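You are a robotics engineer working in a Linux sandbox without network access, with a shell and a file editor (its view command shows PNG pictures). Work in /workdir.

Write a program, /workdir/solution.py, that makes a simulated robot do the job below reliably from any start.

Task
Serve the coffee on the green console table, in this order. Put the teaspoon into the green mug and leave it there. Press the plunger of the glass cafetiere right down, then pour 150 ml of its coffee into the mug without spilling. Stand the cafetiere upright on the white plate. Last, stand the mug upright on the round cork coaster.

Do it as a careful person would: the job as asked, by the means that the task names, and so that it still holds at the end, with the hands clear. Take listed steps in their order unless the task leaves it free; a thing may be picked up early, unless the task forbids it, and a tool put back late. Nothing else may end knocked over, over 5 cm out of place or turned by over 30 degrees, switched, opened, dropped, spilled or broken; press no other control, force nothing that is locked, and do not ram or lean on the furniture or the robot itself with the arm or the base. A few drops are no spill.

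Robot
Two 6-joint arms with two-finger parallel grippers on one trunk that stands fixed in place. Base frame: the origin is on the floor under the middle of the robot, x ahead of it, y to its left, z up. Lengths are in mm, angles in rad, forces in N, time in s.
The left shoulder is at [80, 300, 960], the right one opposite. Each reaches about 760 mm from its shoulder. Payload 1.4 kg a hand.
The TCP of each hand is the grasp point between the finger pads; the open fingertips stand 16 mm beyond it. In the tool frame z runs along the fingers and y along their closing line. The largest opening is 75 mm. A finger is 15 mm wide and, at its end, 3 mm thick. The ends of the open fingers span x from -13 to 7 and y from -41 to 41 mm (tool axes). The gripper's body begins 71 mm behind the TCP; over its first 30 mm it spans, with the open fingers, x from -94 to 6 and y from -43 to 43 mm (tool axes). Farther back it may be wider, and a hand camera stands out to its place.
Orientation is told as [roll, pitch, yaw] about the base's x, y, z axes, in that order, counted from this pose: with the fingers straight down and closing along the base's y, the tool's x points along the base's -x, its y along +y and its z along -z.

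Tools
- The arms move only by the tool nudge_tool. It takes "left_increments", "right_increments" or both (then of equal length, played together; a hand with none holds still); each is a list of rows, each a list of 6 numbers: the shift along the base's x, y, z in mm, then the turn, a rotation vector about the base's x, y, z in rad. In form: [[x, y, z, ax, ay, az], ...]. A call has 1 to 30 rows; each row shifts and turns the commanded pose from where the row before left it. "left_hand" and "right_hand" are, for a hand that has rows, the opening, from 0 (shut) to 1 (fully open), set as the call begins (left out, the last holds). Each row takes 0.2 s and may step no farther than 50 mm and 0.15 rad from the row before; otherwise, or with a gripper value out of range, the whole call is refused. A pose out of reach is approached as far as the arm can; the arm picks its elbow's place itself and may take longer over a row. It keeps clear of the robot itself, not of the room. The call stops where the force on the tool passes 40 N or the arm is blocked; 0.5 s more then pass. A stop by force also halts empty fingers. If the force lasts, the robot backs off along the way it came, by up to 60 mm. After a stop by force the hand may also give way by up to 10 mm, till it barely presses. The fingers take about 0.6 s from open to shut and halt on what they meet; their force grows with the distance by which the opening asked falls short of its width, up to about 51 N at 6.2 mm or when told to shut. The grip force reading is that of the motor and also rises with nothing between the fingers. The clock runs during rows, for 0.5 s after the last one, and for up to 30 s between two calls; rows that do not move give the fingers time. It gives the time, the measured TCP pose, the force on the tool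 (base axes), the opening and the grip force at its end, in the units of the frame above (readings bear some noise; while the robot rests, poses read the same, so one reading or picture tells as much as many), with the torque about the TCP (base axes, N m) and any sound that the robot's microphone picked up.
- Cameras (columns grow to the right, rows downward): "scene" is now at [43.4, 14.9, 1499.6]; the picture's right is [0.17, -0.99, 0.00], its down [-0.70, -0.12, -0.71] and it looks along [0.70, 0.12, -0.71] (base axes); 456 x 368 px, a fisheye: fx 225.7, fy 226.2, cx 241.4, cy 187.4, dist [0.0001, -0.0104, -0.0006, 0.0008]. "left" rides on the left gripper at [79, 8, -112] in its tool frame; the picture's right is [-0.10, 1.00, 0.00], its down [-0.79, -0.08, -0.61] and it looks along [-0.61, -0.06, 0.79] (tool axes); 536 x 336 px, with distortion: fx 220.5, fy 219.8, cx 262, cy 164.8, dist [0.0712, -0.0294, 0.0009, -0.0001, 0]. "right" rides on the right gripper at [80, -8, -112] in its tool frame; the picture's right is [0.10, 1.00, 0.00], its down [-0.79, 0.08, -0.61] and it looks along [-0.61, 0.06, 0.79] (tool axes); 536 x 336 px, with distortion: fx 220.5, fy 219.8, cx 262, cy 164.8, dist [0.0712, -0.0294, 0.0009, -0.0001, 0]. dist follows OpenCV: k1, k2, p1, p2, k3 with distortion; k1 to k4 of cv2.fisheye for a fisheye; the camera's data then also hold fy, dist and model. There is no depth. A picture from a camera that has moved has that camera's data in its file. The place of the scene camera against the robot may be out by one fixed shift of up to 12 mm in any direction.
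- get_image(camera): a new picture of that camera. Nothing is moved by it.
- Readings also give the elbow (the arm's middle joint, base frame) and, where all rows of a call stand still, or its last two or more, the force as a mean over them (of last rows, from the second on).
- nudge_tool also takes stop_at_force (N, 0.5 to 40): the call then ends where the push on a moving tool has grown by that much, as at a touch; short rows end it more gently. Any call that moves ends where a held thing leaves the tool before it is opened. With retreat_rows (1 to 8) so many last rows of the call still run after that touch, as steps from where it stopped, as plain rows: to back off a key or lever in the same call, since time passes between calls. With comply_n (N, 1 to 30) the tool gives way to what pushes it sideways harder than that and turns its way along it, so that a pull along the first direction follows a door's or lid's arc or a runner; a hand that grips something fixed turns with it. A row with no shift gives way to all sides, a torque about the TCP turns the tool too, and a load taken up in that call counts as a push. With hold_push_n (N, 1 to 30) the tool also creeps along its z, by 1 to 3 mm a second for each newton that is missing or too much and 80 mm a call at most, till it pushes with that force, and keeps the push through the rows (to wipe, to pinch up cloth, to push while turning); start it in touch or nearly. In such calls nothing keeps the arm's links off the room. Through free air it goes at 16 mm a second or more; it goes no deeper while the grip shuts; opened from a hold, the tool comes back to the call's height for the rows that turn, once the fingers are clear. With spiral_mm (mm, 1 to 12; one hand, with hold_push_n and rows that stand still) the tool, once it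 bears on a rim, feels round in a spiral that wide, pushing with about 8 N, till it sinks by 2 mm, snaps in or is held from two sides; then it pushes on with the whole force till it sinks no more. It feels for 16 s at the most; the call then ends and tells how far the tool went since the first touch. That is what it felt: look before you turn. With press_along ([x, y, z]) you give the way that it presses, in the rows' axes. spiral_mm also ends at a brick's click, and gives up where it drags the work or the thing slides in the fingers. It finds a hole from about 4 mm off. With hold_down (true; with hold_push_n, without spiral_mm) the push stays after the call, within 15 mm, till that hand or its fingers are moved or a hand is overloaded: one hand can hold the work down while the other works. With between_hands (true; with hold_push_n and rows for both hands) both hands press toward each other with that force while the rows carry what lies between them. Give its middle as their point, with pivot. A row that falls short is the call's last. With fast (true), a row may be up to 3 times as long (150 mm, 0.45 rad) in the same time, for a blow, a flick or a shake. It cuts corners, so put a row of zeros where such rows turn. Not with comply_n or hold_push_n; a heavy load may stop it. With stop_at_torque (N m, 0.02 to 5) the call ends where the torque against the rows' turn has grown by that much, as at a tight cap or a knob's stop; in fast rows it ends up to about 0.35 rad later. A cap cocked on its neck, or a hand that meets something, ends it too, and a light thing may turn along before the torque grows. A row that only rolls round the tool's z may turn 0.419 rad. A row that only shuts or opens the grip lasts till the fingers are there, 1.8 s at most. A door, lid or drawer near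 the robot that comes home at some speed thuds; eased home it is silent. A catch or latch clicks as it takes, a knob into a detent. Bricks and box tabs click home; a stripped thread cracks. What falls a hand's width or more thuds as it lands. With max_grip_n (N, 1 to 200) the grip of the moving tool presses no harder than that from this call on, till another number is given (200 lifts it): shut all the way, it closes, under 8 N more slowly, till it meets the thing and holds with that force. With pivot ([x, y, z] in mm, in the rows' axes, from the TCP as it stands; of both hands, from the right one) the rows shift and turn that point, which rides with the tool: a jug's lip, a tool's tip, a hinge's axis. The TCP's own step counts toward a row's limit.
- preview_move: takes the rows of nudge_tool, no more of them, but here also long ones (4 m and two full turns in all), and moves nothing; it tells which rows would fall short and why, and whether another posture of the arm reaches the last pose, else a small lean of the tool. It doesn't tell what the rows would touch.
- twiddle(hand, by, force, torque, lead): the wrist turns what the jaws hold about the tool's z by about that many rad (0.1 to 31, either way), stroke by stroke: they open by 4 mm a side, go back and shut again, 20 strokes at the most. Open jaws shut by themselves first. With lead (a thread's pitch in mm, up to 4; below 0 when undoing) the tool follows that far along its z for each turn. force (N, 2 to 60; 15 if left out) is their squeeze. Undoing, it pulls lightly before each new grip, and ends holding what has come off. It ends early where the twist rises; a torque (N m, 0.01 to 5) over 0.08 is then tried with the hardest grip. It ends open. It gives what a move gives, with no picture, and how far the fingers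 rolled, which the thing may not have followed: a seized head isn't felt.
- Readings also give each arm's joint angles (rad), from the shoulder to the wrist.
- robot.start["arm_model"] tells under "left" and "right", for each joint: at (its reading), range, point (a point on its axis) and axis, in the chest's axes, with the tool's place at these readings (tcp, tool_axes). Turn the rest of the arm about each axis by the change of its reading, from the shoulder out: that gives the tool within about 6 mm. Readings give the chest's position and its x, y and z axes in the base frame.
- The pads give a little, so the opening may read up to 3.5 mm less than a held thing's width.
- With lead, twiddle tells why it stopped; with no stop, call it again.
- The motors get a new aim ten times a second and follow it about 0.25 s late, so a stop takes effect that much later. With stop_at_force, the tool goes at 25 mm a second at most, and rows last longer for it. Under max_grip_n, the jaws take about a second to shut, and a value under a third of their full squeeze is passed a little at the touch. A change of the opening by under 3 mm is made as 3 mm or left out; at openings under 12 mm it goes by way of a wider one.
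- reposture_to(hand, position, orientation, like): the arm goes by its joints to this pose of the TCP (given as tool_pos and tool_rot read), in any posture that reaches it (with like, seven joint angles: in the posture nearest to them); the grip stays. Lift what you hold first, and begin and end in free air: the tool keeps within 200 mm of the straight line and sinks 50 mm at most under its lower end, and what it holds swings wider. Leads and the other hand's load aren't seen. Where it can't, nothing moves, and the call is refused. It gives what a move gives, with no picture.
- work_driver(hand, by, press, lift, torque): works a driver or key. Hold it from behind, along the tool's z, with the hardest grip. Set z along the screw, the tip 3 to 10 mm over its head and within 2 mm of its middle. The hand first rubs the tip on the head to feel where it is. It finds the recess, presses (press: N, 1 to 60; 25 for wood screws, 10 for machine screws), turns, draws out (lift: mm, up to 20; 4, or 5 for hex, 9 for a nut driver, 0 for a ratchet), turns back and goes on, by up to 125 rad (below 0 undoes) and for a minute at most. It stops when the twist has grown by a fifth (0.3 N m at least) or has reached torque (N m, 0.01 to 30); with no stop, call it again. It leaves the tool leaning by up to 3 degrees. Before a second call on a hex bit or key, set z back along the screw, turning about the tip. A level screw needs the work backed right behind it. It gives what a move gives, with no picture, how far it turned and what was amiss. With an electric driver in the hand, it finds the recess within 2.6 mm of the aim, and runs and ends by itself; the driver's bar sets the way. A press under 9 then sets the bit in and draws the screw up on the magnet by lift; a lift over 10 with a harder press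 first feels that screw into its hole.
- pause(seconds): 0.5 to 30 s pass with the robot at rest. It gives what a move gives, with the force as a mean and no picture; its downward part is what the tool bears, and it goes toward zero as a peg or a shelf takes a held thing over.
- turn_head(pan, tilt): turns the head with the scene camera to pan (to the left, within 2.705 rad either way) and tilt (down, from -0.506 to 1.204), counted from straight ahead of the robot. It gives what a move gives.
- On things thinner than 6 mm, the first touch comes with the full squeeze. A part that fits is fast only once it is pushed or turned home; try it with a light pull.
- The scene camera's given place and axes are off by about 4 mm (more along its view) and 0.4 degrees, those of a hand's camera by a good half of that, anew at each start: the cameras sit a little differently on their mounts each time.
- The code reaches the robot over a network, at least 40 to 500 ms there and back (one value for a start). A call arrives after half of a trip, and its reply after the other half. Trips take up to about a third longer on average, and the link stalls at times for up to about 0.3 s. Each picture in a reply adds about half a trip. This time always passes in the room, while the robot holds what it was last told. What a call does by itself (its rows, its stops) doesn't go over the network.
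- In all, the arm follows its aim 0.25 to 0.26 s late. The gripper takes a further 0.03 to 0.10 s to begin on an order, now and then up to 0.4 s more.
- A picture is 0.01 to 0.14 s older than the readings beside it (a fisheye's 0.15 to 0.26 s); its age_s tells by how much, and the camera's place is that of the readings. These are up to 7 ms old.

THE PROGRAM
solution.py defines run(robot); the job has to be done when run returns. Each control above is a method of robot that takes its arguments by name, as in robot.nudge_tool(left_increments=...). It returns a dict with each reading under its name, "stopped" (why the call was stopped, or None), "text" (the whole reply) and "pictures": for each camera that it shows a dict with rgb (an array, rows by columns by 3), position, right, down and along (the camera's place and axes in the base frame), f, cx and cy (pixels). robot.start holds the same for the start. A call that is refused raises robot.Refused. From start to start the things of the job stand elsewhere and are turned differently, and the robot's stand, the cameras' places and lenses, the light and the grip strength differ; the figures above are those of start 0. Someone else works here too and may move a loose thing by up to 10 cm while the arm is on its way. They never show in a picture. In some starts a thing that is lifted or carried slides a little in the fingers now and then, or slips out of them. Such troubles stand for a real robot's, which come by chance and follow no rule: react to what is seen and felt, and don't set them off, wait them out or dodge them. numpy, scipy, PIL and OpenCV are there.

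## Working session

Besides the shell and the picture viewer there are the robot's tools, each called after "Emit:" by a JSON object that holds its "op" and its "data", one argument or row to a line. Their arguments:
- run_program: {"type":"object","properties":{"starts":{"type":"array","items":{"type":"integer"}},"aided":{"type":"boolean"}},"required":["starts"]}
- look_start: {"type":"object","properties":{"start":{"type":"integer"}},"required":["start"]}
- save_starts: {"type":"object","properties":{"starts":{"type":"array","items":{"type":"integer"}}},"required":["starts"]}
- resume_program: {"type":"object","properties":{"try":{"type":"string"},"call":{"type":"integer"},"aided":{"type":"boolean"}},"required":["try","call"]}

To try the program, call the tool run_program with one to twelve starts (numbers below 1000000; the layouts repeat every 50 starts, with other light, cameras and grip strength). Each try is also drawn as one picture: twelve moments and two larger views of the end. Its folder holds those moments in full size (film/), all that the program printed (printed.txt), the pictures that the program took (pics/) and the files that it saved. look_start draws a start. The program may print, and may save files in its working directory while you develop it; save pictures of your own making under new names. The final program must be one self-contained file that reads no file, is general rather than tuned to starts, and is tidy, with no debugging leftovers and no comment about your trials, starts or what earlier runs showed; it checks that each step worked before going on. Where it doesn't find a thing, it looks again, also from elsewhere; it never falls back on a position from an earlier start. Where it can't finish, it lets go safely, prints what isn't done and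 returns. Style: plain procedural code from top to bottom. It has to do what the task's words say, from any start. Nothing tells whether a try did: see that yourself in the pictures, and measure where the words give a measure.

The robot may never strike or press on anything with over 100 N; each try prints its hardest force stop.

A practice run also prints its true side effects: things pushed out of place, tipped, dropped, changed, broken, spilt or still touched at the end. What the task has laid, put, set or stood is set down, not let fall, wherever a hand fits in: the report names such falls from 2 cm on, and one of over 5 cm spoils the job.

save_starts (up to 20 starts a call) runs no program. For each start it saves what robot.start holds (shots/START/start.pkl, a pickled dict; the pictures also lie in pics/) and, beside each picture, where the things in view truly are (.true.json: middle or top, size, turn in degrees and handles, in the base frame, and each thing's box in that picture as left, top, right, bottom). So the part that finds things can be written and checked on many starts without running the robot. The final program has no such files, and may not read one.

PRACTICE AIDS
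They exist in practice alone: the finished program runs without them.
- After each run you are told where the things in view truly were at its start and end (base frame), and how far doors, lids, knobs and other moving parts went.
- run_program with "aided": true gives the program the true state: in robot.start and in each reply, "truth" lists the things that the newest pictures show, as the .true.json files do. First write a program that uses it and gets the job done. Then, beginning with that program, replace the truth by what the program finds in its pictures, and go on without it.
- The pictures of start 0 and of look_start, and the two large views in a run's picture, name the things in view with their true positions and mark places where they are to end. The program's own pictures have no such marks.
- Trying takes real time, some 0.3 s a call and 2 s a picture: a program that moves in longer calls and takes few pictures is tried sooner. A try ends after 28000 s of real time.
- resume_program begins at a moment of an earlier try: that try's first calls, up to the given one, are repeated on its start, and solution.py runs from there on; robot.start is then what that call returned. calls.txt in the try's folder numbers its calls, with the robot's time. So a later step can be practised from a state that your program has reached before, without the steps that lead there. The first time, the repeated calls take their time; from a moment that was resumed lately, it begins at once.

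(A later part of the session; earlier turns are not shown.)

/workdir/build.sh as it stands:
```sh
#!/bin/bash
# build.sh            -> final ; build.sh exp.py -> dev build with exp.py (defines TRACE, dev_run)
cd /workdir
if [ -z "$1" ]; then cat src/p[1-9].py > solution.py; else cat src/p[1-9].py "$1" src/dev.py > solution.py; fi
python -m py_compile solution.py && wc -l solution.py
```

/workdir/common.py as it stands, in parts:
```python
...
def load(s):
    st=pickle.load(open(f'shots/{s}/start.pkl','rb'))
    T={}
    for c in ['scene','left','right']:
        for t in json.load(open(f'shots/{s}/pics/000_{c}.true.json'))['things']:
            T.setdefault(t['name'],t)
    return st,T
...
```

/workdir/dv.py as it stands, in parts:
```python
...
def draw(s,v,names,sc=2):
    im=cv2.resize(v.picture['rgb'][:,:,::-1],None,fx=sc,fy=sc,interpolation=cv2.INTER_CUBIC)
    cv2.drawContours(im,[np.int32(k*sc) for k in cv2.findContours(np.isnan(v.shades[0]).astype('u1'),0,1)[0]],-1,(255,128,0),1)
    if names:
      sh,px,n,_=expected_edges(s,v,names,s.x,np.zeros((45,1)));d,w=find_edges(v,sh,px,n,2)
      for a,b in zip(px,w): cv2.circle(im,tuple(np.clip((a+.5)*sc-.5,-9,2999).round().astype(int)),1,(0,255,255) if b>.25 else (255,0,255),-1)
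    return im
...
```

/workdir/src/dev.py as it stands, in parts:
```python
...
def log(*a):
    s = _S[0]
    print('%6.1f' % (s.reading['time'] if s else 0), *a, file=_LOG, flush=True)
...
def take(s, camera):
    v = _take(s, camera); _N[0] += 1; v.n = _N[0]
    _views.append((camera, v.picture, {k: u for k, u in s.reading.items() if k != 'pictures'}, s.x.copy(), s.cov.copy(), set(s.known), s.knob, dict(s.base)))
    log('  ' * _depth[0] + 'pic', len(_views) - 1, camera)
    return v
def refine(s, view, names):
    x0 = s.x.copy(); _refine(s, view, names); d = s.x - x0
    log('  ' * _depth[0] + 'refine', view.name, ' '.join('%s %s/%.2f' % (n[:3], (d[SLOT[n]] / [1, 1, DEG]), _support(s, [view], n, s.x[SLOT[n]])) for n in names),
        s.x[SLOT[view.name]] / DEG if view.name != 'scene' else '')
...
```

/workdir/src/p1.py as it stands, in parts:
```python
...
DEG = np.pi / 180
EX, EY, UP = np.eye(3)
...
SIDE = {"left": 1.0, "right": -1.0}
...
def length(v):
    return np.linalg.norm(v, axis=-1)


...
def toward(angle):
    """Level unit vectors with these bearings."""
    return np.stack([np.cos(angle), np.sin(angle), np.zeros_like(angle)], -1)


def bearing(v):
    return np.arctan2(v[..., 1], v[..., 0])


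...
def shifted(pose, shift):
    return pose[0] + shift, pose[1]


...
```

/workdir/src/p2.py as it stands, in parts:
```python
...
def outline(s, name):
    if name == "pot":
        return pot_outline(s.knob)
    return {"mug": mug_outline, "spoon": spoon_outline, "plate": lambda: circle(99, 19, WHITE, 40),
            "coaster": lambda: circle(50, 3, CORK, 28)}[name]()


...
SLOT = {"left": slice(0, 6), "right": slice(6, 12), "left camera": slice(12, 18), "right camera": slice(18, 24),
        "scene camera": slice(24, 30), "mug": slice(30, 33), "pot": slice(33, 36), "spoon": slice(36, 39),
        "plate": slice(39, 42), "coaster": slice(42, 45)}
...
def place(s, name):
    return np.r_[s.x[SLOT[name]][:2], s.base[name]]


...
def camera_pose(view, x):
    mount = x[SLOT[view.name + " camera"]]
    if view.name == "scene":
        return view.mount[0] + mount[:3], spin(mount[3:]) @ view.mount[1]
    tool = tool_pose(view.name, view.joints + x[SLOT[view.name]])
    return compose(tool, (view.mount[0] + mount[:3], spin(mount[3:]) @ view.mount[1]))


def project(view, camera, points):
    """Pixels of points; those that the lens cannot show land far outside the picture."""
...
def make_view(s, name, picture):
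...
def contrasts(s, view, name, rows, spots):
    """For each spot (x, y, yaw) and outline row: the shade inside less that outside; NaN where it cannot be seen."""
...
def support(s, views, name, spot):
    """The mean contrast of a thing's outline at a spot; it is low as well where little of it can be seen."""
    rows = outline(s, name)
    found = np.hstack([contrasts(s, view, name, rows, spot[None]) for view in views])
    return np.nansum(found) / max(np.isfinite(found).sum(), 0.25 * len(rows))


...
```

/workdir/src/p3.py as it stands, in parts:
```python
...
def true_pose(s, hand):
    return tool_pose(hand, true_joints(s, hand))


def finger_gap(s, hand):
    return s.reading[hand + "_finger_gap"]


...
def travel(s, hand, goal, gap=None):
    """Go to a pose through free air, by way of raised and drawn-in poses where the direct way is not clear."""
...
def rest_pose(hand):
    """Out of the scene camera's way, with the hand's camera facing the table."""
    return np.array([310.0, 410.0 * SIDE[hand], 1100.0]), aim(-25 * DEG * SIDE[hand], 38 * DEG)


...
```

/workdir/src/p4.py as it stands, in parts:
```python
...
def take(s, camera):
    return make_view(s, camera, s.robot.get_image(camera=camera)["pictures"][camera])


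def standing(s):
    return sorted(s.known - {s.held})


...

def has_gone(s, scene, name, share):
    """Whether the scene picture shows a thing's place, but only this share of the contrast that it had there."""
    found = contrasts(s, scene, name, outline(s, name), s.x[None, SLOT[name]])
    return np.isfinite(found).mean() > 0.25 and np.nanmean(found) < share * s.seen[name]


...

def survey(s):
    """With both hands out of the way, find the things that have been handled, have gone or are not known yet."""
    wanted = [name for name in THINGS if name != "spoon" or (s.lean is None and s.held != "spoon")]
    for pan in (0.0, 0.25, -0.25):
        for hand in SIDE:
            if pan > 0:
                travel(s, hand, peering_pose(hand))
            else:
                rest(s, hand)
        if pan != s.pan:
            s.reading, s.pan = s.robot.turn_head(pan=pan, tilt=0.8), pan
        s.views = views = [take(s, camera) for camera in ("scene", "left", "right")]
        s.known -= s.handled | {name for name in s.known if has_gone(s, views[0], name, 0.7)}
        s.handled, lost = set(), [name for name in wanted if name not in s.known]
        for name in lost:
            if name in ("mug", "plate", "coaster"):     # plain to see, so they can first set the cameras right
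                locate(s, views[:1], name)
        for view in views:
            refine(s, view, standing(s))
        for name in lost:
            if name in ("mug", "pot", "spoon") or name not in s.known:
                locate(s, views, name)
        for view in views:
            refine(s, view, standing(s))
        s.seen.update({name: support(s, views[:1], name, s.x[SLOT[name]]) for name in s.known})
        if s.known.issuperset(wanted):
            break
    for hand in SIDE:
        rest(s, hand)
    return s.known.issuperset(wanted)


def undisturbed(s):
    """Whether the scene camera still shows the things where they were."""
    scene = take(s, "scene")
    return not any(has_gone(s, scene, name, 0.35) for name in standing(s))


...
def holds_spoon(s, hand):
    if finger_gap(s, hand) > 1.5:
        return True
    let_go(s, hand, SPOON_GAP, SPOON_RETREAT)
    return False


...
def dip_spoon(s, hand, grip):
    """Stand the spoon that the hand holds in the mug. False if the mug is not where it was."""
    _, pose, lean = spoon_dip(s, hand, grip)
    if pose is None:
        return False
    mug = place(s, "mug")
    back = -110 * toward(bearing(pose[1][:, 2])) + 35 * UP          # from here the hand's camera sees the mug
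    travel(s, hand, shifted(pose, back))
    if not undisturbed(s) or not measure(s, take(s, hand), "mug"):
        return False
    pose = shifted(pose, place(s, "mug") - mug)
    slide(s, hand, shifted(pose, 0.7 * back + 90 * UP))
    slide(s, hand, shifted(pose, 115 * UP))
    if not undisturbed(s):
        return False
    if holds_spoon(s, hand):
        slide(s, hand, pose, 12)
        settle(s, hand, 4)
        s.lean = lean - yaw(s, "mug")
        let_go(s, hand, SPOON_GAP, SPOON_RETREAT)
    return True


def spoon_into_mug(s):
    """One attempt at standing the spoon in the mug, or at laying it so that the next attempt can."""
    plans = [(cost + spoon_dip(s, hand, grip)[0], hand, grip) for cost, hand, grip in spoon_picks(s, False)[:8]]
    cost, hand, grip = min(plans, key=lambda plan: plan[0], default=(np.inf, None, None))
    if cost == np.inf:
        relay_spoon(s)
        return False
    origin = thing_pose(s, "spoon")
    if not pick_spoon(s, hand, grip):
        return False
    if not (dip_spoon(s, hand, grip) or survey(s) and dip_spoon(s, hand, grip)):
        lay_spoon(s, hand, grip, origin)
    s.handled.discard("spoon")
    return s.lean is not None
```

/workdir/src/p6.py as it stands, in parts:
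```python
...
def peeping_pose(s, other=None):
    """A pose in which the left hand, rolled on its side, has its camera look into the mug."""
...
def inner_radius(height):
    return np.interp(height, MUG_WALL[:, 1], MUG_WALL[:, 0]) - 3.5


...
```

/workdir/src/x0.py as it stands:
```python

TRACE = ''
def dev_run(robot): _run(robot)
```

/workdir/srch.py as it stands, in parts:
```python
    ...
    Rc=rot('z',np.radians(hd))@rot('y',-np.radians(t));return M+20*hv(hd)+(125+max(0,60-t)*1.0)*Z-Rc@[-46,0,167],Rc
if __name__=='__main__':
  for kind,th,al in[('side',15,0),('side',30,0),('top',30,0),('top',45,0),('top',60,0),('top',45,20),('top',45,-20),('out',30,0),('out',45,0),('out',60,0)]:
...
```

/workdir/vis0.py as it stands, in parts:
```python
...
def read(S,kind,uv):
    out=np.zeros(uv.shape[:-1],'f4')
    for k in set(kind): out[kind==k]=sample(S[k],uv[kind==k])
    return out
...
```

```bash
cd /workdir; cat > lg.sh <<'EOF'
#!/bin/bash
# lg.sh RUN_START [from_t to_t] : condensed log
awk -v a=${2:-0} -v b=${3:-99999} '$1+0>=a && $1+0<=b' runs/$1/log.txt | grep -v -E "refine|locate|undisturbed$|undisturbed True|measure _|measure True|close_in True| set_fingers (left|right)" | sed -E 's/ +/ /g; s/\. / /g; s/\[ /[/g; s/\.\]/]/g; s/, /,/g; s/ \]/]/g' | cut -c1-${W:-170}
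EOF
chmod +x lg.sh; ./lg.sh 022_start5 0 75
```

```text
 1.7  l 5 <[291 298 1020] h-0 p72 r0> err [-2 -0.4 0] [-0 0.2 0] lag 4 F [1.1,1.6,-1.5] gap 75.0 0.1 w0.0 
 3.5  r 5 <[291 -299 1020] h0 p72 r-0> err [-1.2 1.2 0.3] [0 0 -0.3] lag 4 F [-1.7,0.2,-3.0] gap 75.0 0.1 w0.0 
 3.5 travel left <[310 410 1100] h-25 p38 r0> gap=0
 7.1  l 14 <[310 410 1100] h-25 p38 r-0> err [0.4 1.3 -0.4] [-0.1 0 -0] lag 2 F [0.0,-4.5,-5.8] gap 0.0 38.2 w0.0 
 7.1 travel right <[310 -410 1100] h25 p38 r-0> gap=0
 10.7  r 14 <[310 -410 1100] h25 p38 r0> err [0.9 -0.2 -0.9] [0.2 0.5 -0.3] lag 2 F [1.3,3.9,-4.0] gap 0.0 37.6 w0.0 
 12.1 pic 0 scene
 12.1 pic 1 left
 12.1 pic 2 right
 12.1 AT coaster [596.1 299.7 -2] mug [632.7 155.8 11] plate [533.7 -318 -4.3] pot [565 -43 12] spoon [463 101.9 98.9] knob 327.0 lean None ml 0
 12.1 SNAP 1 calls 8
 12.1 spoon_into_mug
 12.1 pick_spoon left <[-72 3 17] h-150 p67 r32>
 12.1 close_in left spoon <[-72 3 17] h-150 p67 r32> _ 26.00
 12.1 travel left <[460 69 966] h-51 p67 r32> 26.00
 27.7  l 28 <[460 69 966] h-51 p67 r32> err [1.6 -0.5 1.5] [-0 -0.3 0] lag 3 F [-7.2,5.3,-1.3] gap 25.9 0.0 w0.0 
 27.7 pic 3 scene
 27.7 pic 4 left
 30.3  l 4 <[472 30 945] h-50 p67 r32> err [1.1 1.1 0.4] [-0.2 -0.4 -0.1] lag 5 F [-5.7,4.1,-1.6] gap 25.9 0.0 w0.0 
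 32.3  l 6 <[472 30 919] h-50 p67 r32> err [1.3 0.7 14.6] [-0.6 -0.8 0.2] lag 21 F [2.6,-1.3,8.4] gap 26.1 0.5 w0.0 
 33.8 -> set_fingers 6.00
 35.4  l 4 <[472 30 954] h-50 p67 r32> err [-1.3 0.7 1.8] [0.1 0.1 -0.2] lag 3 F [-8.0,4.5,-2.4] gap 6.0 57.0 w0.0 
 35.4 -> pick_spoon True
 35.4 dip_spoon left <[-72 3 17] h-150 p67 r32>
 35.4 travel left <[539 153 1057] h1 p-0 r-0>
 44.4  l 36 <[539 153 1057] h1 p0 r0> err [-2.2 1.7 -3] [0.3 0.6 0.2] lag 4 F [1.8,-1.1,2.3] gap 6.0 57.0 w0.0 
 44.4 pic 5 scene
 44.4 pic 6 left
 44.4 -> measure False
 44.4 -> dip_spoon False
 44.4 travel left <[310 410 1100] h-25 p38 r0> gap=0
 53.2  l 31 <[310 410 1100] h-25 p38 r-0> err [-0.4 -0.9 1.1] [0.1 -0.1 0.1] lag 4 F [-0.9,-3.4,-4.3] gap 1.3 56.9 w0.0 
 53.2 pic 7 scene
 53.2 pic 8 left
 53.2 pic 9 right
 53.2 AT coaster [598.9 300.6 -2] mug [634.8 156.5 9.6] plate [533.5 -318 -4.7] pot [566.5 -42.5 11.8] knob 327.0 lean None ml 0
 53.2 SNAP 2 calls 24
 53.2 dip_spoon left <[-72 3 17] h-150 p67 r32>
 53.2 travel left <[539 153 1057] h1 p-0 r0>
 66.3  l 31 <[539 153 1057] h1 p0 r0> err [-1.8 0.9 -3.7] [0.3 0.5 0.1] lag 3 F [-0.3,0.5,1.3] gap 1.3 56.8 w0.0 
 66.3 pic 10 scene
 66.3 pic 11 left
 66.3 -> measure False
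 66.3 -> dip_spoon False
 66.3 travel left <[471 30 959] h-51 p67 r32>
 74.2  l 30 <[471 30 959] h-51 p67 r32> err [0.5 0.5 2.5] [0.1 0.1 -0.1] lag 4 F [-7.6,4.8,-3.9] gap 1.3 56.9 w0.0 
```

```bash
cd /workdir; cat > vw.py <<'EOF'
# vw.py RUN scale cols idx[:names]... : draw logged views (estimate as before the refine; with + after refine)
exec(open('/workdir/dv.py').read())
def logged(run,i):
    V,mount=pickle.load(open(f'/workdir/runs/{run}/views.pkl','rb'))
    cam,pic,rd,x,cov,known,knob,base=V[i][:8]
    s=SimpleNamespace(reading=rd,x=x.copy(),cov=cov.copy(),known=set(known),knob=knob,base=dict(base),mount=mount,held=None,lean=None,handled=set(),poured=0.)
    if len(V[i])>8: vars(s).update(V[i][8])
    return s,make_view(s,cam,pic)
def sheet(ims,cols):
    H=max(i.shape[0] for i in ims);W=max(i.shape[1] for i in ims)
    ims=[np.pad(i,((0,H-i.shape[0]),(0,W-i.shape[1]),(0,0))) for i in ims]
    while len(ims)%cols: ims.append(ims[0]*0)
    cv2.imwrite('/workdir/v/a.png',np.vstack([np.hstack(ims[i:i+cols]) for i in range(0,len(ims),cols)]))
if __name__=='__main__':
    run,sc,cols=sys.argv[1],float(sys.argv[2]),int(sys.argv[3]);ims=[]
    for a in sys.argv[4:]:
        r=run
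        if '/' in a: r,a=a.split('/')
        s,v=logged(r,int(a.strip('+-')))
        if '+' in a: refine(s,v,standing(s))
        im=draw(s,v,[] if '-' in a else sorted(s.known),sc);cv2.putText(im,r[-7:]+' '+a,(4,16),0,.5,(0,255,255),1);ims.append(im)
    sheet(ims,cols)
EOF
sed -i "s/s.knob, dict(s.base)))/s.knob, dict(s.base), dict(held=s.held, lean=s.lean)))/" src/dev.py; python vw.py 022_start5 1 3 4+ 6+ 11+ ; grep -E "refine" runs/022_start5/log.txt | sed -n '8,9p' | cut -c1-250
```

```text
  44.4       refine left coa [-0.5 -0.1  0. ]/0.00 mug [-0.2 -0.1  0. ]/0.00 pla [ 0.3 -0.4 -0. ]/0.00 pot [ 0.2 -0.1  0.3]/0.16 [-0.9 -0.3  0.1 -0.8 -1.  -1. ]
  53.2   refine scene coa [-0.2 -0.   0. ]/0.81 mug [1.1 0.3 0. ]/0.69 pla [-0.2  0.1 -0.1]/0.88 pot [-0.1 -0.  -0.1]/0.41 
```

View /workdir/v/a.png

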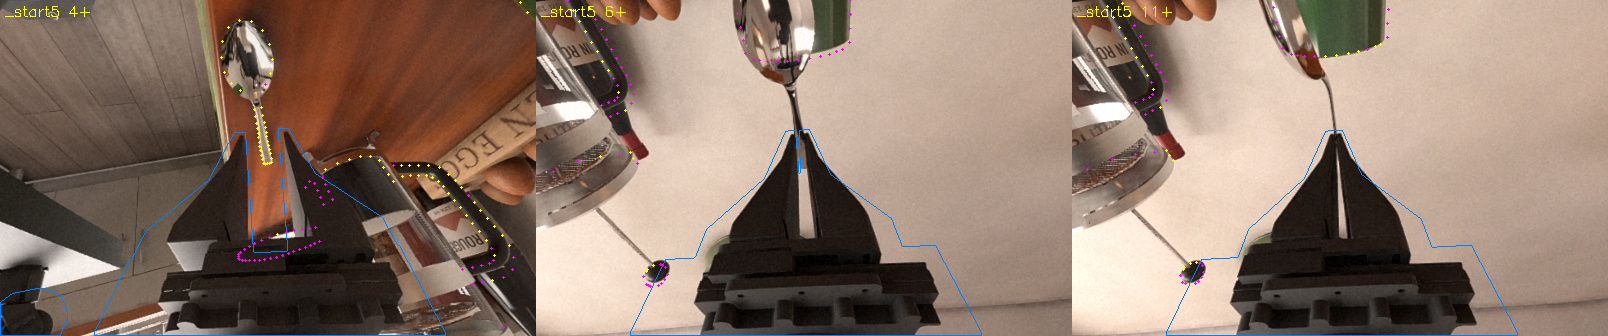

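```bash
cd /workdir; ./lg.sh 022_start5 75 400 | grep -E "AT|pick_spoon|set_fingers|relay|let_go|dip_spoon" | sed -E 's/coaster.*spoon/spoon/' | head -40
```

```text
 76.0 let_go left 26.00 [-0 -0 -50]
 78.5 -> set_fingers 26.40
 113.9 AT coaster [599.1 300.6 -2] mug [634.6 156.6 -9.8] plate [532.3 -318.5 -5.7] pot [566.3 -42.5 11.1] knob 327.0 lean None ml 0
 139.7 AT coaster [599.2 300.5 -2.1] mug [634.6 156.4 -9.6] plate [532.3 -318.3 -6.6] pot [565.9 -42.6 11.1] knob 327.0 lean None ml 0
 166.1 AT coaster [599.2 300.7 -2.2] mug [634.7 156.6 -9.2] plate [532.3 -318.2 -7.5] pot [566 -42.2 10.9] knob 327.0 lean None ml 0
 192.7 AT coaster [599.7 300.9 -2.2] mug [635.3 156.9 -9] plate [532.3 -317.9 -8.5] pot [566.3 -41.9 11.1] knob 327.0 lean None ml 0
 218.9 AT coaster [599.9 301.2 -2.4] mug [635.2 157.1 -8.6] plate [532.5 -317.9 -9.6] pot [566.3 -42.1 10.7] knob 327.0 lean None ml 0
 245.1 AT coaster [599.8 301.3 -2.6] mug [635.5 157.2 -8.3] plate [532.7 -317.6 -10.8] pot [566.6 -41.8 11] knob 327.0 lean None ml 0
 271.9 AT coaster [600.2 301.5 -2.6] mug [635.8 157 -8] plate [533.1 -317.8 -12] pot [567 -41.8 10.9] knob 327.0 lean None ml 0
 298.7 AT coaster [600 301.3 -2.7] mug [635.8 157.1 -7.4] plate [533.1 -317.7 -13.3] pot [567 -41.8 11] knob 327.0 lean None ml 0
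 325.4 AT coaster [600.2 302 -2.8] mug [635.8 157.7 -6.8] plate [533.2 -317.5 -14.7] pot [567.1 -41.4 11.2] knob 327.0 lean None ml 0
 351.4 AT coaster [600.3 301.9 -2.9] mug [635.9 157.6 -5.9] plate [533.4 -317.2 -16.3] pot [567 -41.5 11.1] knob 327.0 lean None ml 0
 377.6 AT coaster [600.7 301.6 -3.1] mug [636 157.5 -3.6] plate [533.8 -317.2 -17.9] pot [567.2 -41.5 11.2] knob 327.0 lean None ml 0
 377.6 AT coaster [600.7 301.6 -3.1] mug [636 157.5 -3.6] plate [533.8 -317.2 -17.9] pot [567.2 -41.5 11.2] knob 327.0 lean None ml 0
```

```bash
cd /workdir; python - <<'EOF'
p=open('src/p4.py').read()
a=p.index('def has_gone');b=p.index('def survey')
p=p[:a]+'''def has_gone(s, views, name, share):
    """Whether these views show a thing's place, but only this share of the contrast that it had there before."""
    found = np.hstack([contrasts(s, view, name, outline(s, name), s.x[None, SLOT[name]]) for view in views])[0]
    before = np.hstack([s.seen[view.name, name] for view in views])
    shown = np.isfinite(found + before)
    return before[shown].sum() > 0.2 * np.nansum(s.seen["scene", name]) and found[shown].sum() < share * before[shown].sum()


def at_rest(s, hand):
    return length(true_pose(s, hand)[0] - rest_pose(hand)[0]) < 40


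def rest(s, hand):
    if not at_rest(s, hand):
        travel(s, hand, rest_pose(hand), gap=0)


'''+p[b:]
p=p.replace("if has_gone(s, views[0], name, 0.7)}","if has_gone(s, views, name, 0.7)}")
p=p.replace('''        s.known -= s.handled | {name for name in s.known if has_gone(s, views, name, 0.7)}
''','''        s.known -= s.handled
        s.known -= {name for name in s.known if pan == 0 and has_gone(s, views, name, 0.7)}
''')
p=p.replace('''        s.seen.update({name: support(s, views[:1], name, s.x[SLOT[name]]) for name in s.known})
''','''        for view, name in product(views, s.known):
            s.seen[view.name, name] = contrasts(s, view, name, outline(s, name), s.x[None, SLOT[name]])[0]
''')
p=p.replace('''    """Whether the scene camera still shows the things where they were."""
    scene = take(s, "scene")
    return not any(has_gone(s, scene, name, 0.35) for name in standing(s))''','''    """Whether the cameras that have not moved since the survey still show the things where they were."""
    views = [take(s, camera) for camera in ["scene"] + [hand for hand in SIDE if at_rest(s, hand)]]
    return not any(has_gone(s, views, name, 0.4) for name in standing(s))''')
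a=p.index('''    mug = place(s, "mug")
    back = -110''');b=p.index('''    if holds_spoon(s, hand):
        slide''')
p=p[:a]+'''    travel(s, hand, shifted(pose, 115 * UP))
    if not undisturbed(s):
        return False
'''+p[b:]
p=p.replace("finger_gap(s, hand) > 1.5","finger_gap(s, hand) > 0.5")
p=p.replace('''    s.handled.discard("spoon")
''','''    s.handled.discard("spoon")
    rest(s, hand)
    travel(s, "left", peeping_pose(s), 0)
    take(s, "left")
''')
open('src/p4.py','w').write(p)
EOF
./build.sh src/x0.py
```

```text
1574 solution.py
```

Emit:
{"op": "run_program", "data": {
  "starts": [5]
}}

```text
start 5: the program ran to its end; ended at 310 s after 166 calls; force stops 0; side effects: none; picture: runs/023_start5/film.png
truly, at the start (base frame, mm): teaspoon middle [468.0, 55.0, 919.0], turned 102.0 degrees; green mug middle [652.0, 164.0, 962.0], turned 11.0 degrees; cafetiere plunger middle [565.0, -40.0, 1115.0], slid to 0.2 (shut 0.0, open 118.0); cafetiere middle [592.0, -34.0, 996.0], turned 12.0 degrees; side plate middle [533.0, -320.0, 922.0], turned 110.0 degrees; coaster middle [594.0, 305.0, 915.0], turned -52.0 degrees; left console drawer middle [597.0, 176.0, 808.0], slid to 0.0 (shut 0.0, open 270.0); middle console drawer middle [597.0, -140.0, 808.0], slid to 0.0 (shut 0.0, open 270.0); right console drawer middle [597.0, -457.0, 808.0], slid to 0.0 (shut 0.0, open 270.0); cafetiere lid middle [565.0, -40.0, 1094.0], turned 12.0 degrees
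truly, at the end (base frame, mm): teaspoon middle [605.0, 310.0, 982.0], turned 178.0 degrees; green mug middle [617.0, 314.0, 968.0], turned 4.0 degrees; cafetiere plunger middle [537.0, -318.0, 1004.0], slid to 118.0 (shut 0.0, open 118.0); cafetiere middle [559.0, -335.0, 1002.0], turned -39.0 degrees; side plate middle [533.0, -320.0, 922.0], turned 110.0 degrees; coaster middle [594.0, 305.0, 915.0], turned -52.0 degrees; cafetiere lid middle [537.0, -318.0, 1100.0], turned -39.0 degrees; right console drawer middle [597.0, -457.0, 808.0], slid to 0.0 (shut 0.0, open 270.0); blender dial middle [691.0, -568.0, 986.0], turned to 0.0 degrees (shut 0.0, open 90.0)
truly, parts that move: cafetiere plunger slides from 0 (shut) to 118 (open) mm: 0.2 at the start, 0.2 to 118 on the way, 118 at the end; left console drawer slides from 0 (shut) to 270 (open) mm: 0 at the start, 0 to 0 on the way, 0 at the end; middle console drawer slides from 0 (shut) to 270 (open) mm: 0 at the start, 0 to 0 on the way, 0 at the end; right console drawer slides from 0 (shut) to 270 (open) mm: 0 at the start, 0 to 0 on the way, 0 at the end; blender dial turns from 0 (shut) to 90 (open) degrees: 0 at the start, 0 to 0 on the way, 0 at the end; blender rotor turns from 0 (shut) to 360 (open) degrees: -0 at the start, -0 to -0 on the way, -0 at the end
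```

```bash
cd /workdir; cp solution.py sol_023.py; W=150 ./lg.sh 023_start5 68 400 | grep -v -E " travel |pic |SNAP|coffee_in_mug$|level|let_go|1100\] h-?25" | sed -E 's/ F \[[^]]*\]//; s/coaster.*mug/mug/; s/plate[^p]*pot/pot/'
```

```text
 69.0  l 26 <[606 214 1114] h-38 p32 r-90> err [1.1 0.8 3] [-0.1 -0.6 -0.2] lag 4 gap 0.0 43.9 w0.0 
 69.0 -> spoon_into_mug True
 75.4 AT mug [635.2 156.4 10.5] pot [567.3 -42.5 11.8] knob 327.0 lean -10 ml 0
 75.4 press_plunger
 75.4 take_knob left -0.59 0.00
 75.4 close_in left pot <[0 0 329] h-46 p-0 r-0> _ 52.00
 82.9  l 23 <[509 -3 1241] h-34 p-0 r-0> err [-1.7 1.6 -0.3] [-0.3 -0.4 0.2] lag 6 gap 52.4 0.1 w0.0 
 86.1  l 5 <[568 -42 1241] h-34 p-0 r0> err [-0.8 1.7 -1] [-0.1 -0.2 -0] lag 3 gap 52.4 0.0 w0.0 
 87.8 -> set_fingers 24.40
 87.8 -> take_knob True
 87.8 push_home left -0.59 0.00
 92.6  l 20 <[568 -42 1123] h-34 p2 r0> err [0 0.4 2.7] [-0.3 -0.6 -0.1] lag 45 gap 24.4 57.0 w-3.0 
 94.4  l 5 <[568 -42 1123] h-34 p2 r0> err [-0.3 0.2 -2.8] [0.4 0.4 -0.2] lag 66 gap 24.4 56.7 w-5.0 
 96.2  l 5 <[568 -42 1123] h-34 p2 r0> err [-0.1 -0 -3.4] [0.3 0.2 -0.1] lag 82 gap 24.4 57.1 w-7.0 
 97.4  l 2 <[568 -42 1123] h-34 p2 r0> err [-0.7 -0.8 -0] [-0.2 -0.1 0] lag 3 gap 24.4 57.5 w0.0 
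 97.4 -> push_home 120.38
 98.3  l 1 <[568 -42 1123] h-34 p2 r0> err [1.1 2 0.2] [-0.1 -0.1 0.2] lag 3 gap 24.4 56.8 w0.0 
 99.9 -> set_fingers 52.40
 101.7  l 5 <[510 -3 1125] h-34 p2 r0> err [-0.4 -0.2 -3.4] [0 0.3 -0.2] lag 5 gap 52.4 0.3 w0.0 
 101.7 knob_height _
 101.7 -> knob_height 209.00
 101.7 -> press_plunger True
 108.5 AT mug [635.4 156.2 10.2] pot [566.9 -41.7 11.4] knob 209.0 lean -10 ml 0
 108.5 pour_coffee
 108.5 place_mug
 108.5 move_mug <[17 37 92] h-24 p35 r-0> [500 108 0.2]
 108.5 close_in left mug <[17 37 92] h-24 p35 r-0> _ 36.00
 122.6  l 24 <[602 206 1069] h-14 p35 r-0> err [0.5 0.6 2.4] [-0 -0.1 0.1] lag 4 gap 36.0 0.0 w0.0 
 125.6  l 4 <[626 201 1018] h-14 p35 r0> err [-0.5 1.7 1.4] [0.3 0 0] lag 9 gap 36.0 0.0 w0.0 
 127.0  l 3 <[646 196 1004] h-14 p35 r0> err [-0.4 1.6 0.4] [-0 0 0.1] lag 5 gap 36.0 0.2 w0.0 
 128.6 -> set_fingers 7.30
 130.5  l 5 <[646 196 1024] h-19 p34 r-8> err [-2.8 -0.7 0.2] [-0.3 0.5 -0.3] lag 31 gap 7.3 57.2 w3.4 
 133.7  l 12 <[510 147 1024] h-19 p34 r-8> err [0.7 0.2 -3] [0.2 0.6 0.1] lag 35 gap 7.3 57.4 w3.4 
 134.7  l 1 <[510 147 1024] h-19 p34 r-8> err [0.2 -0.3 -1.5] [-0.2 0.1 0.1] lag 36 gap 7.3 56.9 w3.7 
 134.7 set_down left <[17 37 92] h-24 p35 r-0> <[17 37 92] h-29 p34 r-8> [500 108 0.2]
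 138.5  l 9 <[510 147 1004] h-14 p35 r-0> err [-1.4 -2.9 1.9] [-0.5 -0 -0.8] lag 4 gap 7.3 57.3 w0.0 
 139.5  l 1 <[510 147 1004] h-14 p35 r-0> err [-1.3 -3.4 1.8] [-0.5 -0 -0.9] lag 4 gap 7.3 57.3 w0.0 
 141.5 -> set_fingers 36.30
 143.3  l 5 <[467 158 1054] h-14 p35 r-0> err [-1.3 1.9 -1.4] [0 0.1 -0.1] lag 8 gap 36.3 0.0 w0.0 
 143.3 -> place_mug False
 143.3 -> pour_coffee False
 148.3 AT mug [494.6 102.4 6.5] pot [566.5 -41.6 11] knob 209.0 lean -10 ml 0
 148.3 pour_coffee
 148.3 place_mug
 148.3 -> place_mug True
 148.3 twist_pot -1.76
 148.3 take_knob right 1.17 0.28
 148.3 close_in right pot <[0 0 211] h56 p16 r-0> _ 52.00
 161.1  r 23 <[540 -104 1142] h67 p16 r-0> err [-1.5 1 1.2] [0.2 -0.4 0] lag 4 gap 52.2 0.0 w0.0 
 164.2  r 5 <[566 -42 1123] h67 p16 r-0> err [-1.8 0.7 3.4] [-0 -0.1 -0.2] lag 5 gap 52.2 0.0 w0.0 
 165.2  r 1 <[566 -42 1123] h67 p16 r-0> err [0.2 -1.1 1.9] [-0 -0.5 0.1] lag 5 gap 52.2 0.1 w0.0 
 166.8 -> set_fingers 24.00
 166.8 -> take_knob True
 171.6  r 20 <[566 -42 1121] h-13 p16 r0> err [0.5 1.2 3.3] [-0 -0.5 0.6] lag 7 gap 24.0 57.1 w0.0 
 172.6  r 1 <[566 -42 1121] h-13 p16 r0> err [0.5 1.3 3.3] [-0 -0.5 0.6] lag 7 gap 24.0 56.8 w0.0 
 175.0 -> set_fingers 52.00
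 176.8  r 5 <[500 -27 1140] h-13 p16 r0> err [-0.9 0.9 -6.2] [-0.5 0.7 -0.1] lag 4 gap 52.0 0.1 w0.0 
 176.8 -> twist_pot True
 176.8 -> pour_coffee False
 187.2 AT mug [494 101.6 6.3] pot [565.9 -43.2 -67.2] knob 209.0 lean -10 ml 0
 187.2 pour_coffee
 187.2 place_mug
 187.2 -> place_mug True
 187.2 take_pot
 187.2 close_in right pot <[95 11 72] h90 p18 r0> _ 41.00
 198.5  r 24 <[525 -163 1004] h23 p18 r0> err [1.5 0.3 -1.4] [0 0.1 -0] lag 5 gap 40.9 0.0 w0.0 
 201.5  r 4 <[572 -143 988] h23 p18 r-0> err [-0.2 -1.4 0.8] [0 -0.1 -0.1] lag 5 gap 40.9 0.0 w0.0 
 204.9  r 6 <[615 -125 984] h24 p18 r-0> err [-1.6 0 1.4] [-0 0 0.5] lag 5 gap 40.9 0.1 w0.0 
 206.5 -> set_fingers 11.80
 206.5 -> take_pot True
 212.2  l 24 <[447 166 1134] h-38 p32 r-90> err [0.7 2.5 -5.8] [-0 0.5 -0.1] lag 4 gap 0.0 40.9 w0.0 
 212.2 -> coffee_in_mug 0.00
 218.7  r 26 <[489 -86 1089] h-18 p13 r-44> err [-1.8 -1.5 -3.6] [-0.8 1.2 0.2] lag 58 gap 11.7 56.8 w8.7 
 219.7  r 1 <[489 -86 1089] h-18 p13 r-44> err [0.8 1.5 1.6] [0.5 -0.3 0.1] lag 60 gap 11.7 56.9 w9.0 
 219.7 fill_mug <[95 11 72] h91 p18 r2> -1.66
 219.7 -> coffee_in_mug 0.00
 221.4  r 2 <[489 -85 1094] h-18 p13 r-47> err [-1.5 0.1 -0.5] [-0.8 0.5 0.1] lag 56 gap 11.7 56.7 w9.0 
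 221.4 -> coffee_in_mug 0.00
 223.1  r 2 <[490 -83 1100] h-19 p12 r-49> err [-0.1 2.3 3.1] [0.2 -0.5 0.2] lag 56 gap 11.7 56.3 w9.1 
 223.1 -> coffee_in_mug 0.00
 224.9  r 2 <[490 -81 1105] h-19 p12 r-52> err [-1.9 0.1 -0.2] [-0.9 0.6 0.2] lag 53 gap 11.7 57.3 w9.1 
 224.9 -> coffee_in_mug 0.00
 226.8  r 2 <[490 -79 1111] h-20 p11 r-54> err [0.2 1.3 2.3] [0.3 -0.6 -0.3] lag 53 gap 11.7 57.2 w9.1 
 226.8 -> coffee_in_mug 0.00
 228.6  r 2 <[490 -76 1116] h-20 p10 r-57> err [-0.9 -0.4 -1.6] [-0.7 0.3 -0.2] lag 52 gap 11.7 57.3 w9.0 
 228.6 -> coffee_in_mug 0.00
 230.3  r 2 <[491 -73 1121] h-21 p10 r-59> err [1.1 1.4 2.9] [0.4 -0.8 -0.1] lag 51 gap 11.7 56.3 w9.2 
 230.3 -> coffee_in_mug 0.00
 232.1  r 2 <[491 -69 1126] h-21 p9 r-62> err [-1 -0.3 0] [-0.9 0.6 -0.3] lag 48 gap 11.5 57.0 w8.9 
 232.1 -> coffee_in_mug 0.00
 233.8  r 2 <[491 -66 1131] h-21 p8 r-64> err [-0.8 0.1 4.1] [0.7 -0.9 -0.4] lag 47 gap 11.5 57.2 w9.1 
 233.8 -> coffee_in_mug 0.00
 235.6  r 2 <[492 -62 1135] h-22 p7 r-67> err [0 0.9 2.9] [0.4 -0.9 -0.4] lag 46 gap 11.5 57.0 w8.9 
 235.6 -> coffee_in_mug 0.00
 237.5  r 2 <[492 -58 1139] h-22 p7 r-69> err [-1.3 -0.8 1.6] [-0.8 0.2 -0.2] lag 42 gap 11.5 57.7 w8.6 
 237.5 -> coffee_in_mug 112.55
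 237.5 -> fill_mug 1.22
 239.8  r 5 <[490 -87 1089] h-18 p13 r-44> err [1.9 3.2 -2.9] [0.7 -0.3 0.3] lag 53 gap 11.5 57.1 w7.5 
 239.8 -> coffee_in_mug 143.35
 241.3  r 1 <[490 -87 1089] h-18 p13 r-44> err [-0.7 -1.2 -5] [-0.9 1 -0] lag 63 gap 11.5 56.1 w7.7 
 242.5  r 1 <[490 -87 1089] h-18 p13 r-44> err [1.6 0.3 6.9] [0.7 -0.8 -0.1] lag 60 gap 11.5 57.1 w8.2 
 242.5 stand_pot_on_plate <[95 11 72] h91 p18 r2> [483.8 -21.5 -1.7] _
 247.4  r 20 <[613 -372 1020] h51 p18 r2> err [-2.9 -2.8 3.8] [0.1 0.1 0] lag 41 gap 11.5 57.5 w8.2 
 248.3  r 1 <[613 -372 1020] h51 p18 r2> err [0.7 -0.7 -0.7] [0.2 0.2 -0.3] lag 37 gap 11.5 57.4 w7.9 
 248.3 set_down right <[95 11 72] h90 p18 r0> <[95 11 72] h91 p18 r2> [532.7 -319.7 -0.7]
 252.7  r 11 <[613 -372 991] h50 p18 r0> err [1.1 1.2 2.9] [1.7 0.5 0.1] lag 2 gap 11.5 56.8 w0.0 
 253.8  r 1 <[613 -372 991] h50 p18 r0> err [0.4 1.3 3.7] [1.5 0.2 -0] lag 4 gap 11.5 56.6 w0.0 
 255.3 -> set_fingers 40.60
 257.5  r 7 <[551 -445 1003] h50 p18 r0> err [1.5 -0.4 1.5] [-0.2 -0.6 0.1] lag 1 gap 40.6 0.1 w0.0 
 257.5 -> pour_coffee True
 268.2 AT mug [495.2 100.6 5.7] pot [540.1 -316.9 -38.5] knob 209.0 lean -10 ml 143
 268.2 pot_onto_plate
 268.2 -> pot_onto_plate True
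 268.2 AT mug [495.4 100.9 5.7] pot [540.1 -316.9 -38.8] knob 209.0 lean -10 ml 143
 268.2 mug_onto_coaster
 268.2 move_mug <[-20 -35 92] h-30 p48 r0> [599.9 299.8 0.1] coaster
 268.2 close_in left mug <[-20 -35 92] h-30 p48 r0> _ 36.00
 281.4  l 25 <[449 78 1077] h-25 p48 r0> err [2.9 1.4 0.5] [-0.1 -0.1 0.1] lag 4 gap 36.0 0.0 w0.0 
 284.3  l 4 <[464 73 1023] h-25 p48 r-0> err [-0.3 2.6 0.2] [-0.1 0 -0.2] lag 7 gap 36.0 0.0 w0.0 
 285.7  l 3 <[480 65 1004] h-25 p48 r-0> err [-0.1 2 0.9] [-0.1 -0.1 0.4] lag 5 gap 36.0 0.0 w0.0 
 287.3 -> set_fingers 6.10
 289.1  l 5 <[480 65 1024] h-14 p46 r15> err [-1.9 2.2 -3.4] [0.3 0.4 0] lag 35 gap 6.1 57.1 w4.8 
 292.3  l 12 <[583 263 1024] h-13 p46 r15> err [-2.5 1.6 -3.8] [-0.2 0.7 -0.2] lag 42 gap 6.1 56.9 w4.8 
 293.3  l 1 <[583 263 1024] h-13 p46 r15> err [3.2 0.5 1] [-0.1 -0.6 0.4] lag 46 gap 6.1 57.3 w5.2 
 294.2  l 1 <[583 263 1024] h-13 p46 r15> err [-2.4 -1.3 -1.8] [-0.3 0.8 -0.5] lag 43 gap 6.1 56.9 w5.2 
 295.3  l 1 <[583 263 1024] h-13 p46 r15> err [2.5 0.7 0.6] [0.1 -0.5 0.4] lag 46 gap 6.1 56.8 w5.2 
 295.3 set_down left <[-20 -35 92] h-30 p48 r0> <[-20 -35 92] h-19 p46 r15> [599.9 299.8 0.1]
 299.0  l 8 <[583 263 1010] h-25 p48 r0> err [1.7 6 0.6] [0.8 -0.3 0.9] lag 6 gap 6.1 56.6 w0.0 
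 300.0  l 1 <[583 263 1010] h-25 p48 r0> err [1.5 5.5 0.5] [0.6 -0.3 0.8] lag 13 gap 6.1 57.4 w0.0 
 301.5 -> set_fingers 36.10
 303.3  l 5 <[554 276 1068] h-25 p48 r0> err [1.8 0.9 -6.4] [0 0.6 -0] lag 13 gap 36.1 0.1 w0.0 
 303.3 -> mug_onto_coaster False
 309.1 AT mug [603.5 308.1 4] pot [540.1 -317.5 -38.9] knob 209.0 lean -10 ml 143
 309.1 mug_onto_coaster
 309.1 -> mug_onto_coaster True
 309.1 AT mug [603.5 308.1 4] pot [540.1 -317.5 -38.9] knob 209.0 lean -10 ml 143
```

View /workdir/runs/023_start5/film.png

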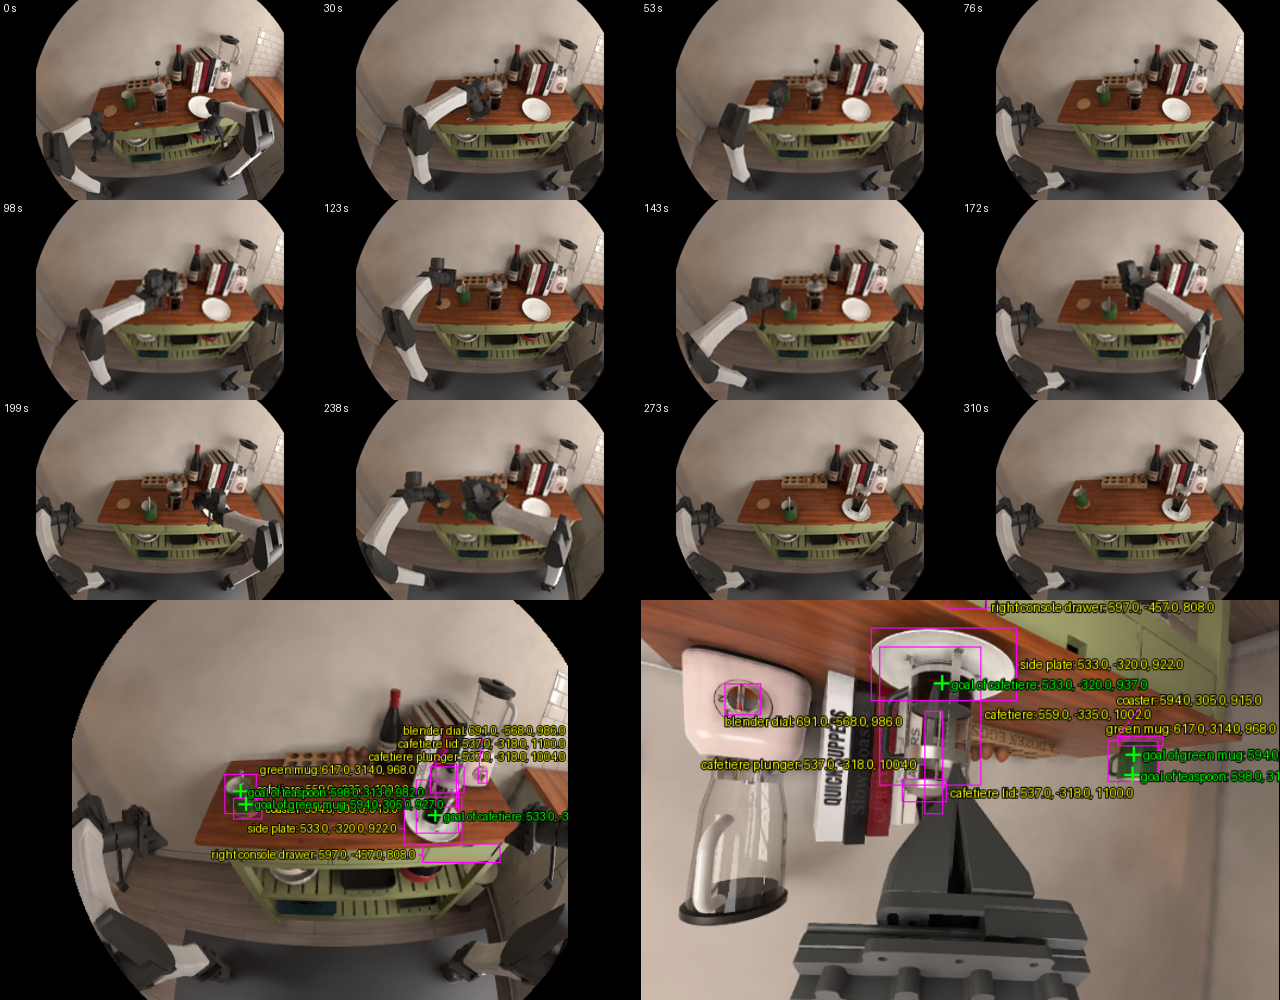

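```bash
cd /workdir; grep -E "pic|level" runs/023_start5/log.txt | awk '{printf "%s:%s%s ", $1,$3,substr($4,1,1)}' | cut -c1-1500; cat > t.py <<'EOF'
exec(open('vw.py').read().split("if __name__")[0])
def unwrap(s,v):
    camera, mug = camera_pose(v, s.x), place(s, "mug")
    heights = np.arange(104,-10,-0.5)[:, None]
    spokes = toward(bearing(mug - camera[0]) + np.linspace(70,-70, 140) * DEG)
    px=project(v,camera,mug + inner_radius(heights)[..., None] * spokes + heights[..., None] * UP).astype('f4')
    return cv2.remap(v.picture['rgb'][:,:,::-1].copy(),px[...,0],px[...,1],cv2.INTER_CUBIC)
if __name__=='__main__':
  ims=[];a=[]
  run=sys.argv[1]
  for i in eval(sys.argv[2]):
    s,v=logged(run,i);refine(s,v,standing(s))
    c=project(v,camera_pose(v,s.x),place(s,'mug')+70*UP).astype(int)
    im=np.pad(v.picture['rgb'][:,:,::-1],((99,99),(99,99),(0,0)))[c[1]+99-57:c[1]+99+57,c[0]+99-57:c[0]+99+57]
    ims.append(np.hstack([cv2.resize(im,None,fx=2,fy=2,interpolation=cv2.INTER_CUBIC),unwrap(s,v)]))
  sheet(ims,4)
EOF
```

```text
12.1:0s 12.1:1l 12.1:2r 12.1:left< 29.8:3s 29.8:4r 29.8:5l 38.0:pick_spoonT 46.5:6s 46.5:7r 69.0:8l 75.4:9s 75.4:10l 75.4:11r 82.9:12s 82.9:13r 82.9:14l 101.7:15l 108.5:16s 108.5:17l 108.5:18r 122.6:19s 122.6:20r 122.6:21l 134.7:22s 134.7:23l 134.7:24r 148.3:25s 148.3:26l 148.3:27r 161.1:28s 161.1:29l 161.1:30r 187.2:31s 187.2:32l 187.2:33r 198.5:34s 198.5:35l 198.5:36r 201.5:37s 201.5:38l 201.5:39r 212.2:40l 212.2:6.0 219.7:41l 219.7:6.0 221.4:42l 221.4:6.0 223.1:43l 223.1:6.0 224.9:44l 224.9:6.0 226.8:45l 226.8:6.0 228.6:46l 228.6:6.0 230.3:47l 230.3:6.0 232.1:48l 232.1:6.0 233.8:49l 233.8:6.0 235.6:50l 235.6:6.0 237.5:51l 237.5:35.2 239.8:52l 239.8:42.1 248.3:53s 248.3:54l 248.3:55r 268.2:56s 268.2:57l 268.2:58r 268.2:59s 268.2:60l 268.2:61r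 281.4:62s 281.4:63r 281.4:64l 295.3:65s 295.3:66l 295.3:67r 309.1:68s 309.1:69l 309.1:70r 
```

```bash
cd /workdir; cp t.py uw.py; python uw.py 023_start5 "[8,40,46,47,48,49,50,51,52]"; cp v/a.png v/b.png; python vw.py 023_start5 1 3 23 52+ 54 53 65 66; python -c "
import cv2,numpy as np
a=cv2.imread('v/b.png');b=cv2.imread('v/a.png');W=max(a.shape[1],b.shape[1])
cv2.imwrite('v/a.png',np.vstack([np.pad(i,((0,0),(0,W-i.shape[1]),(0,0))) for i in (a,b)]))"
```

```text
(no output)
```

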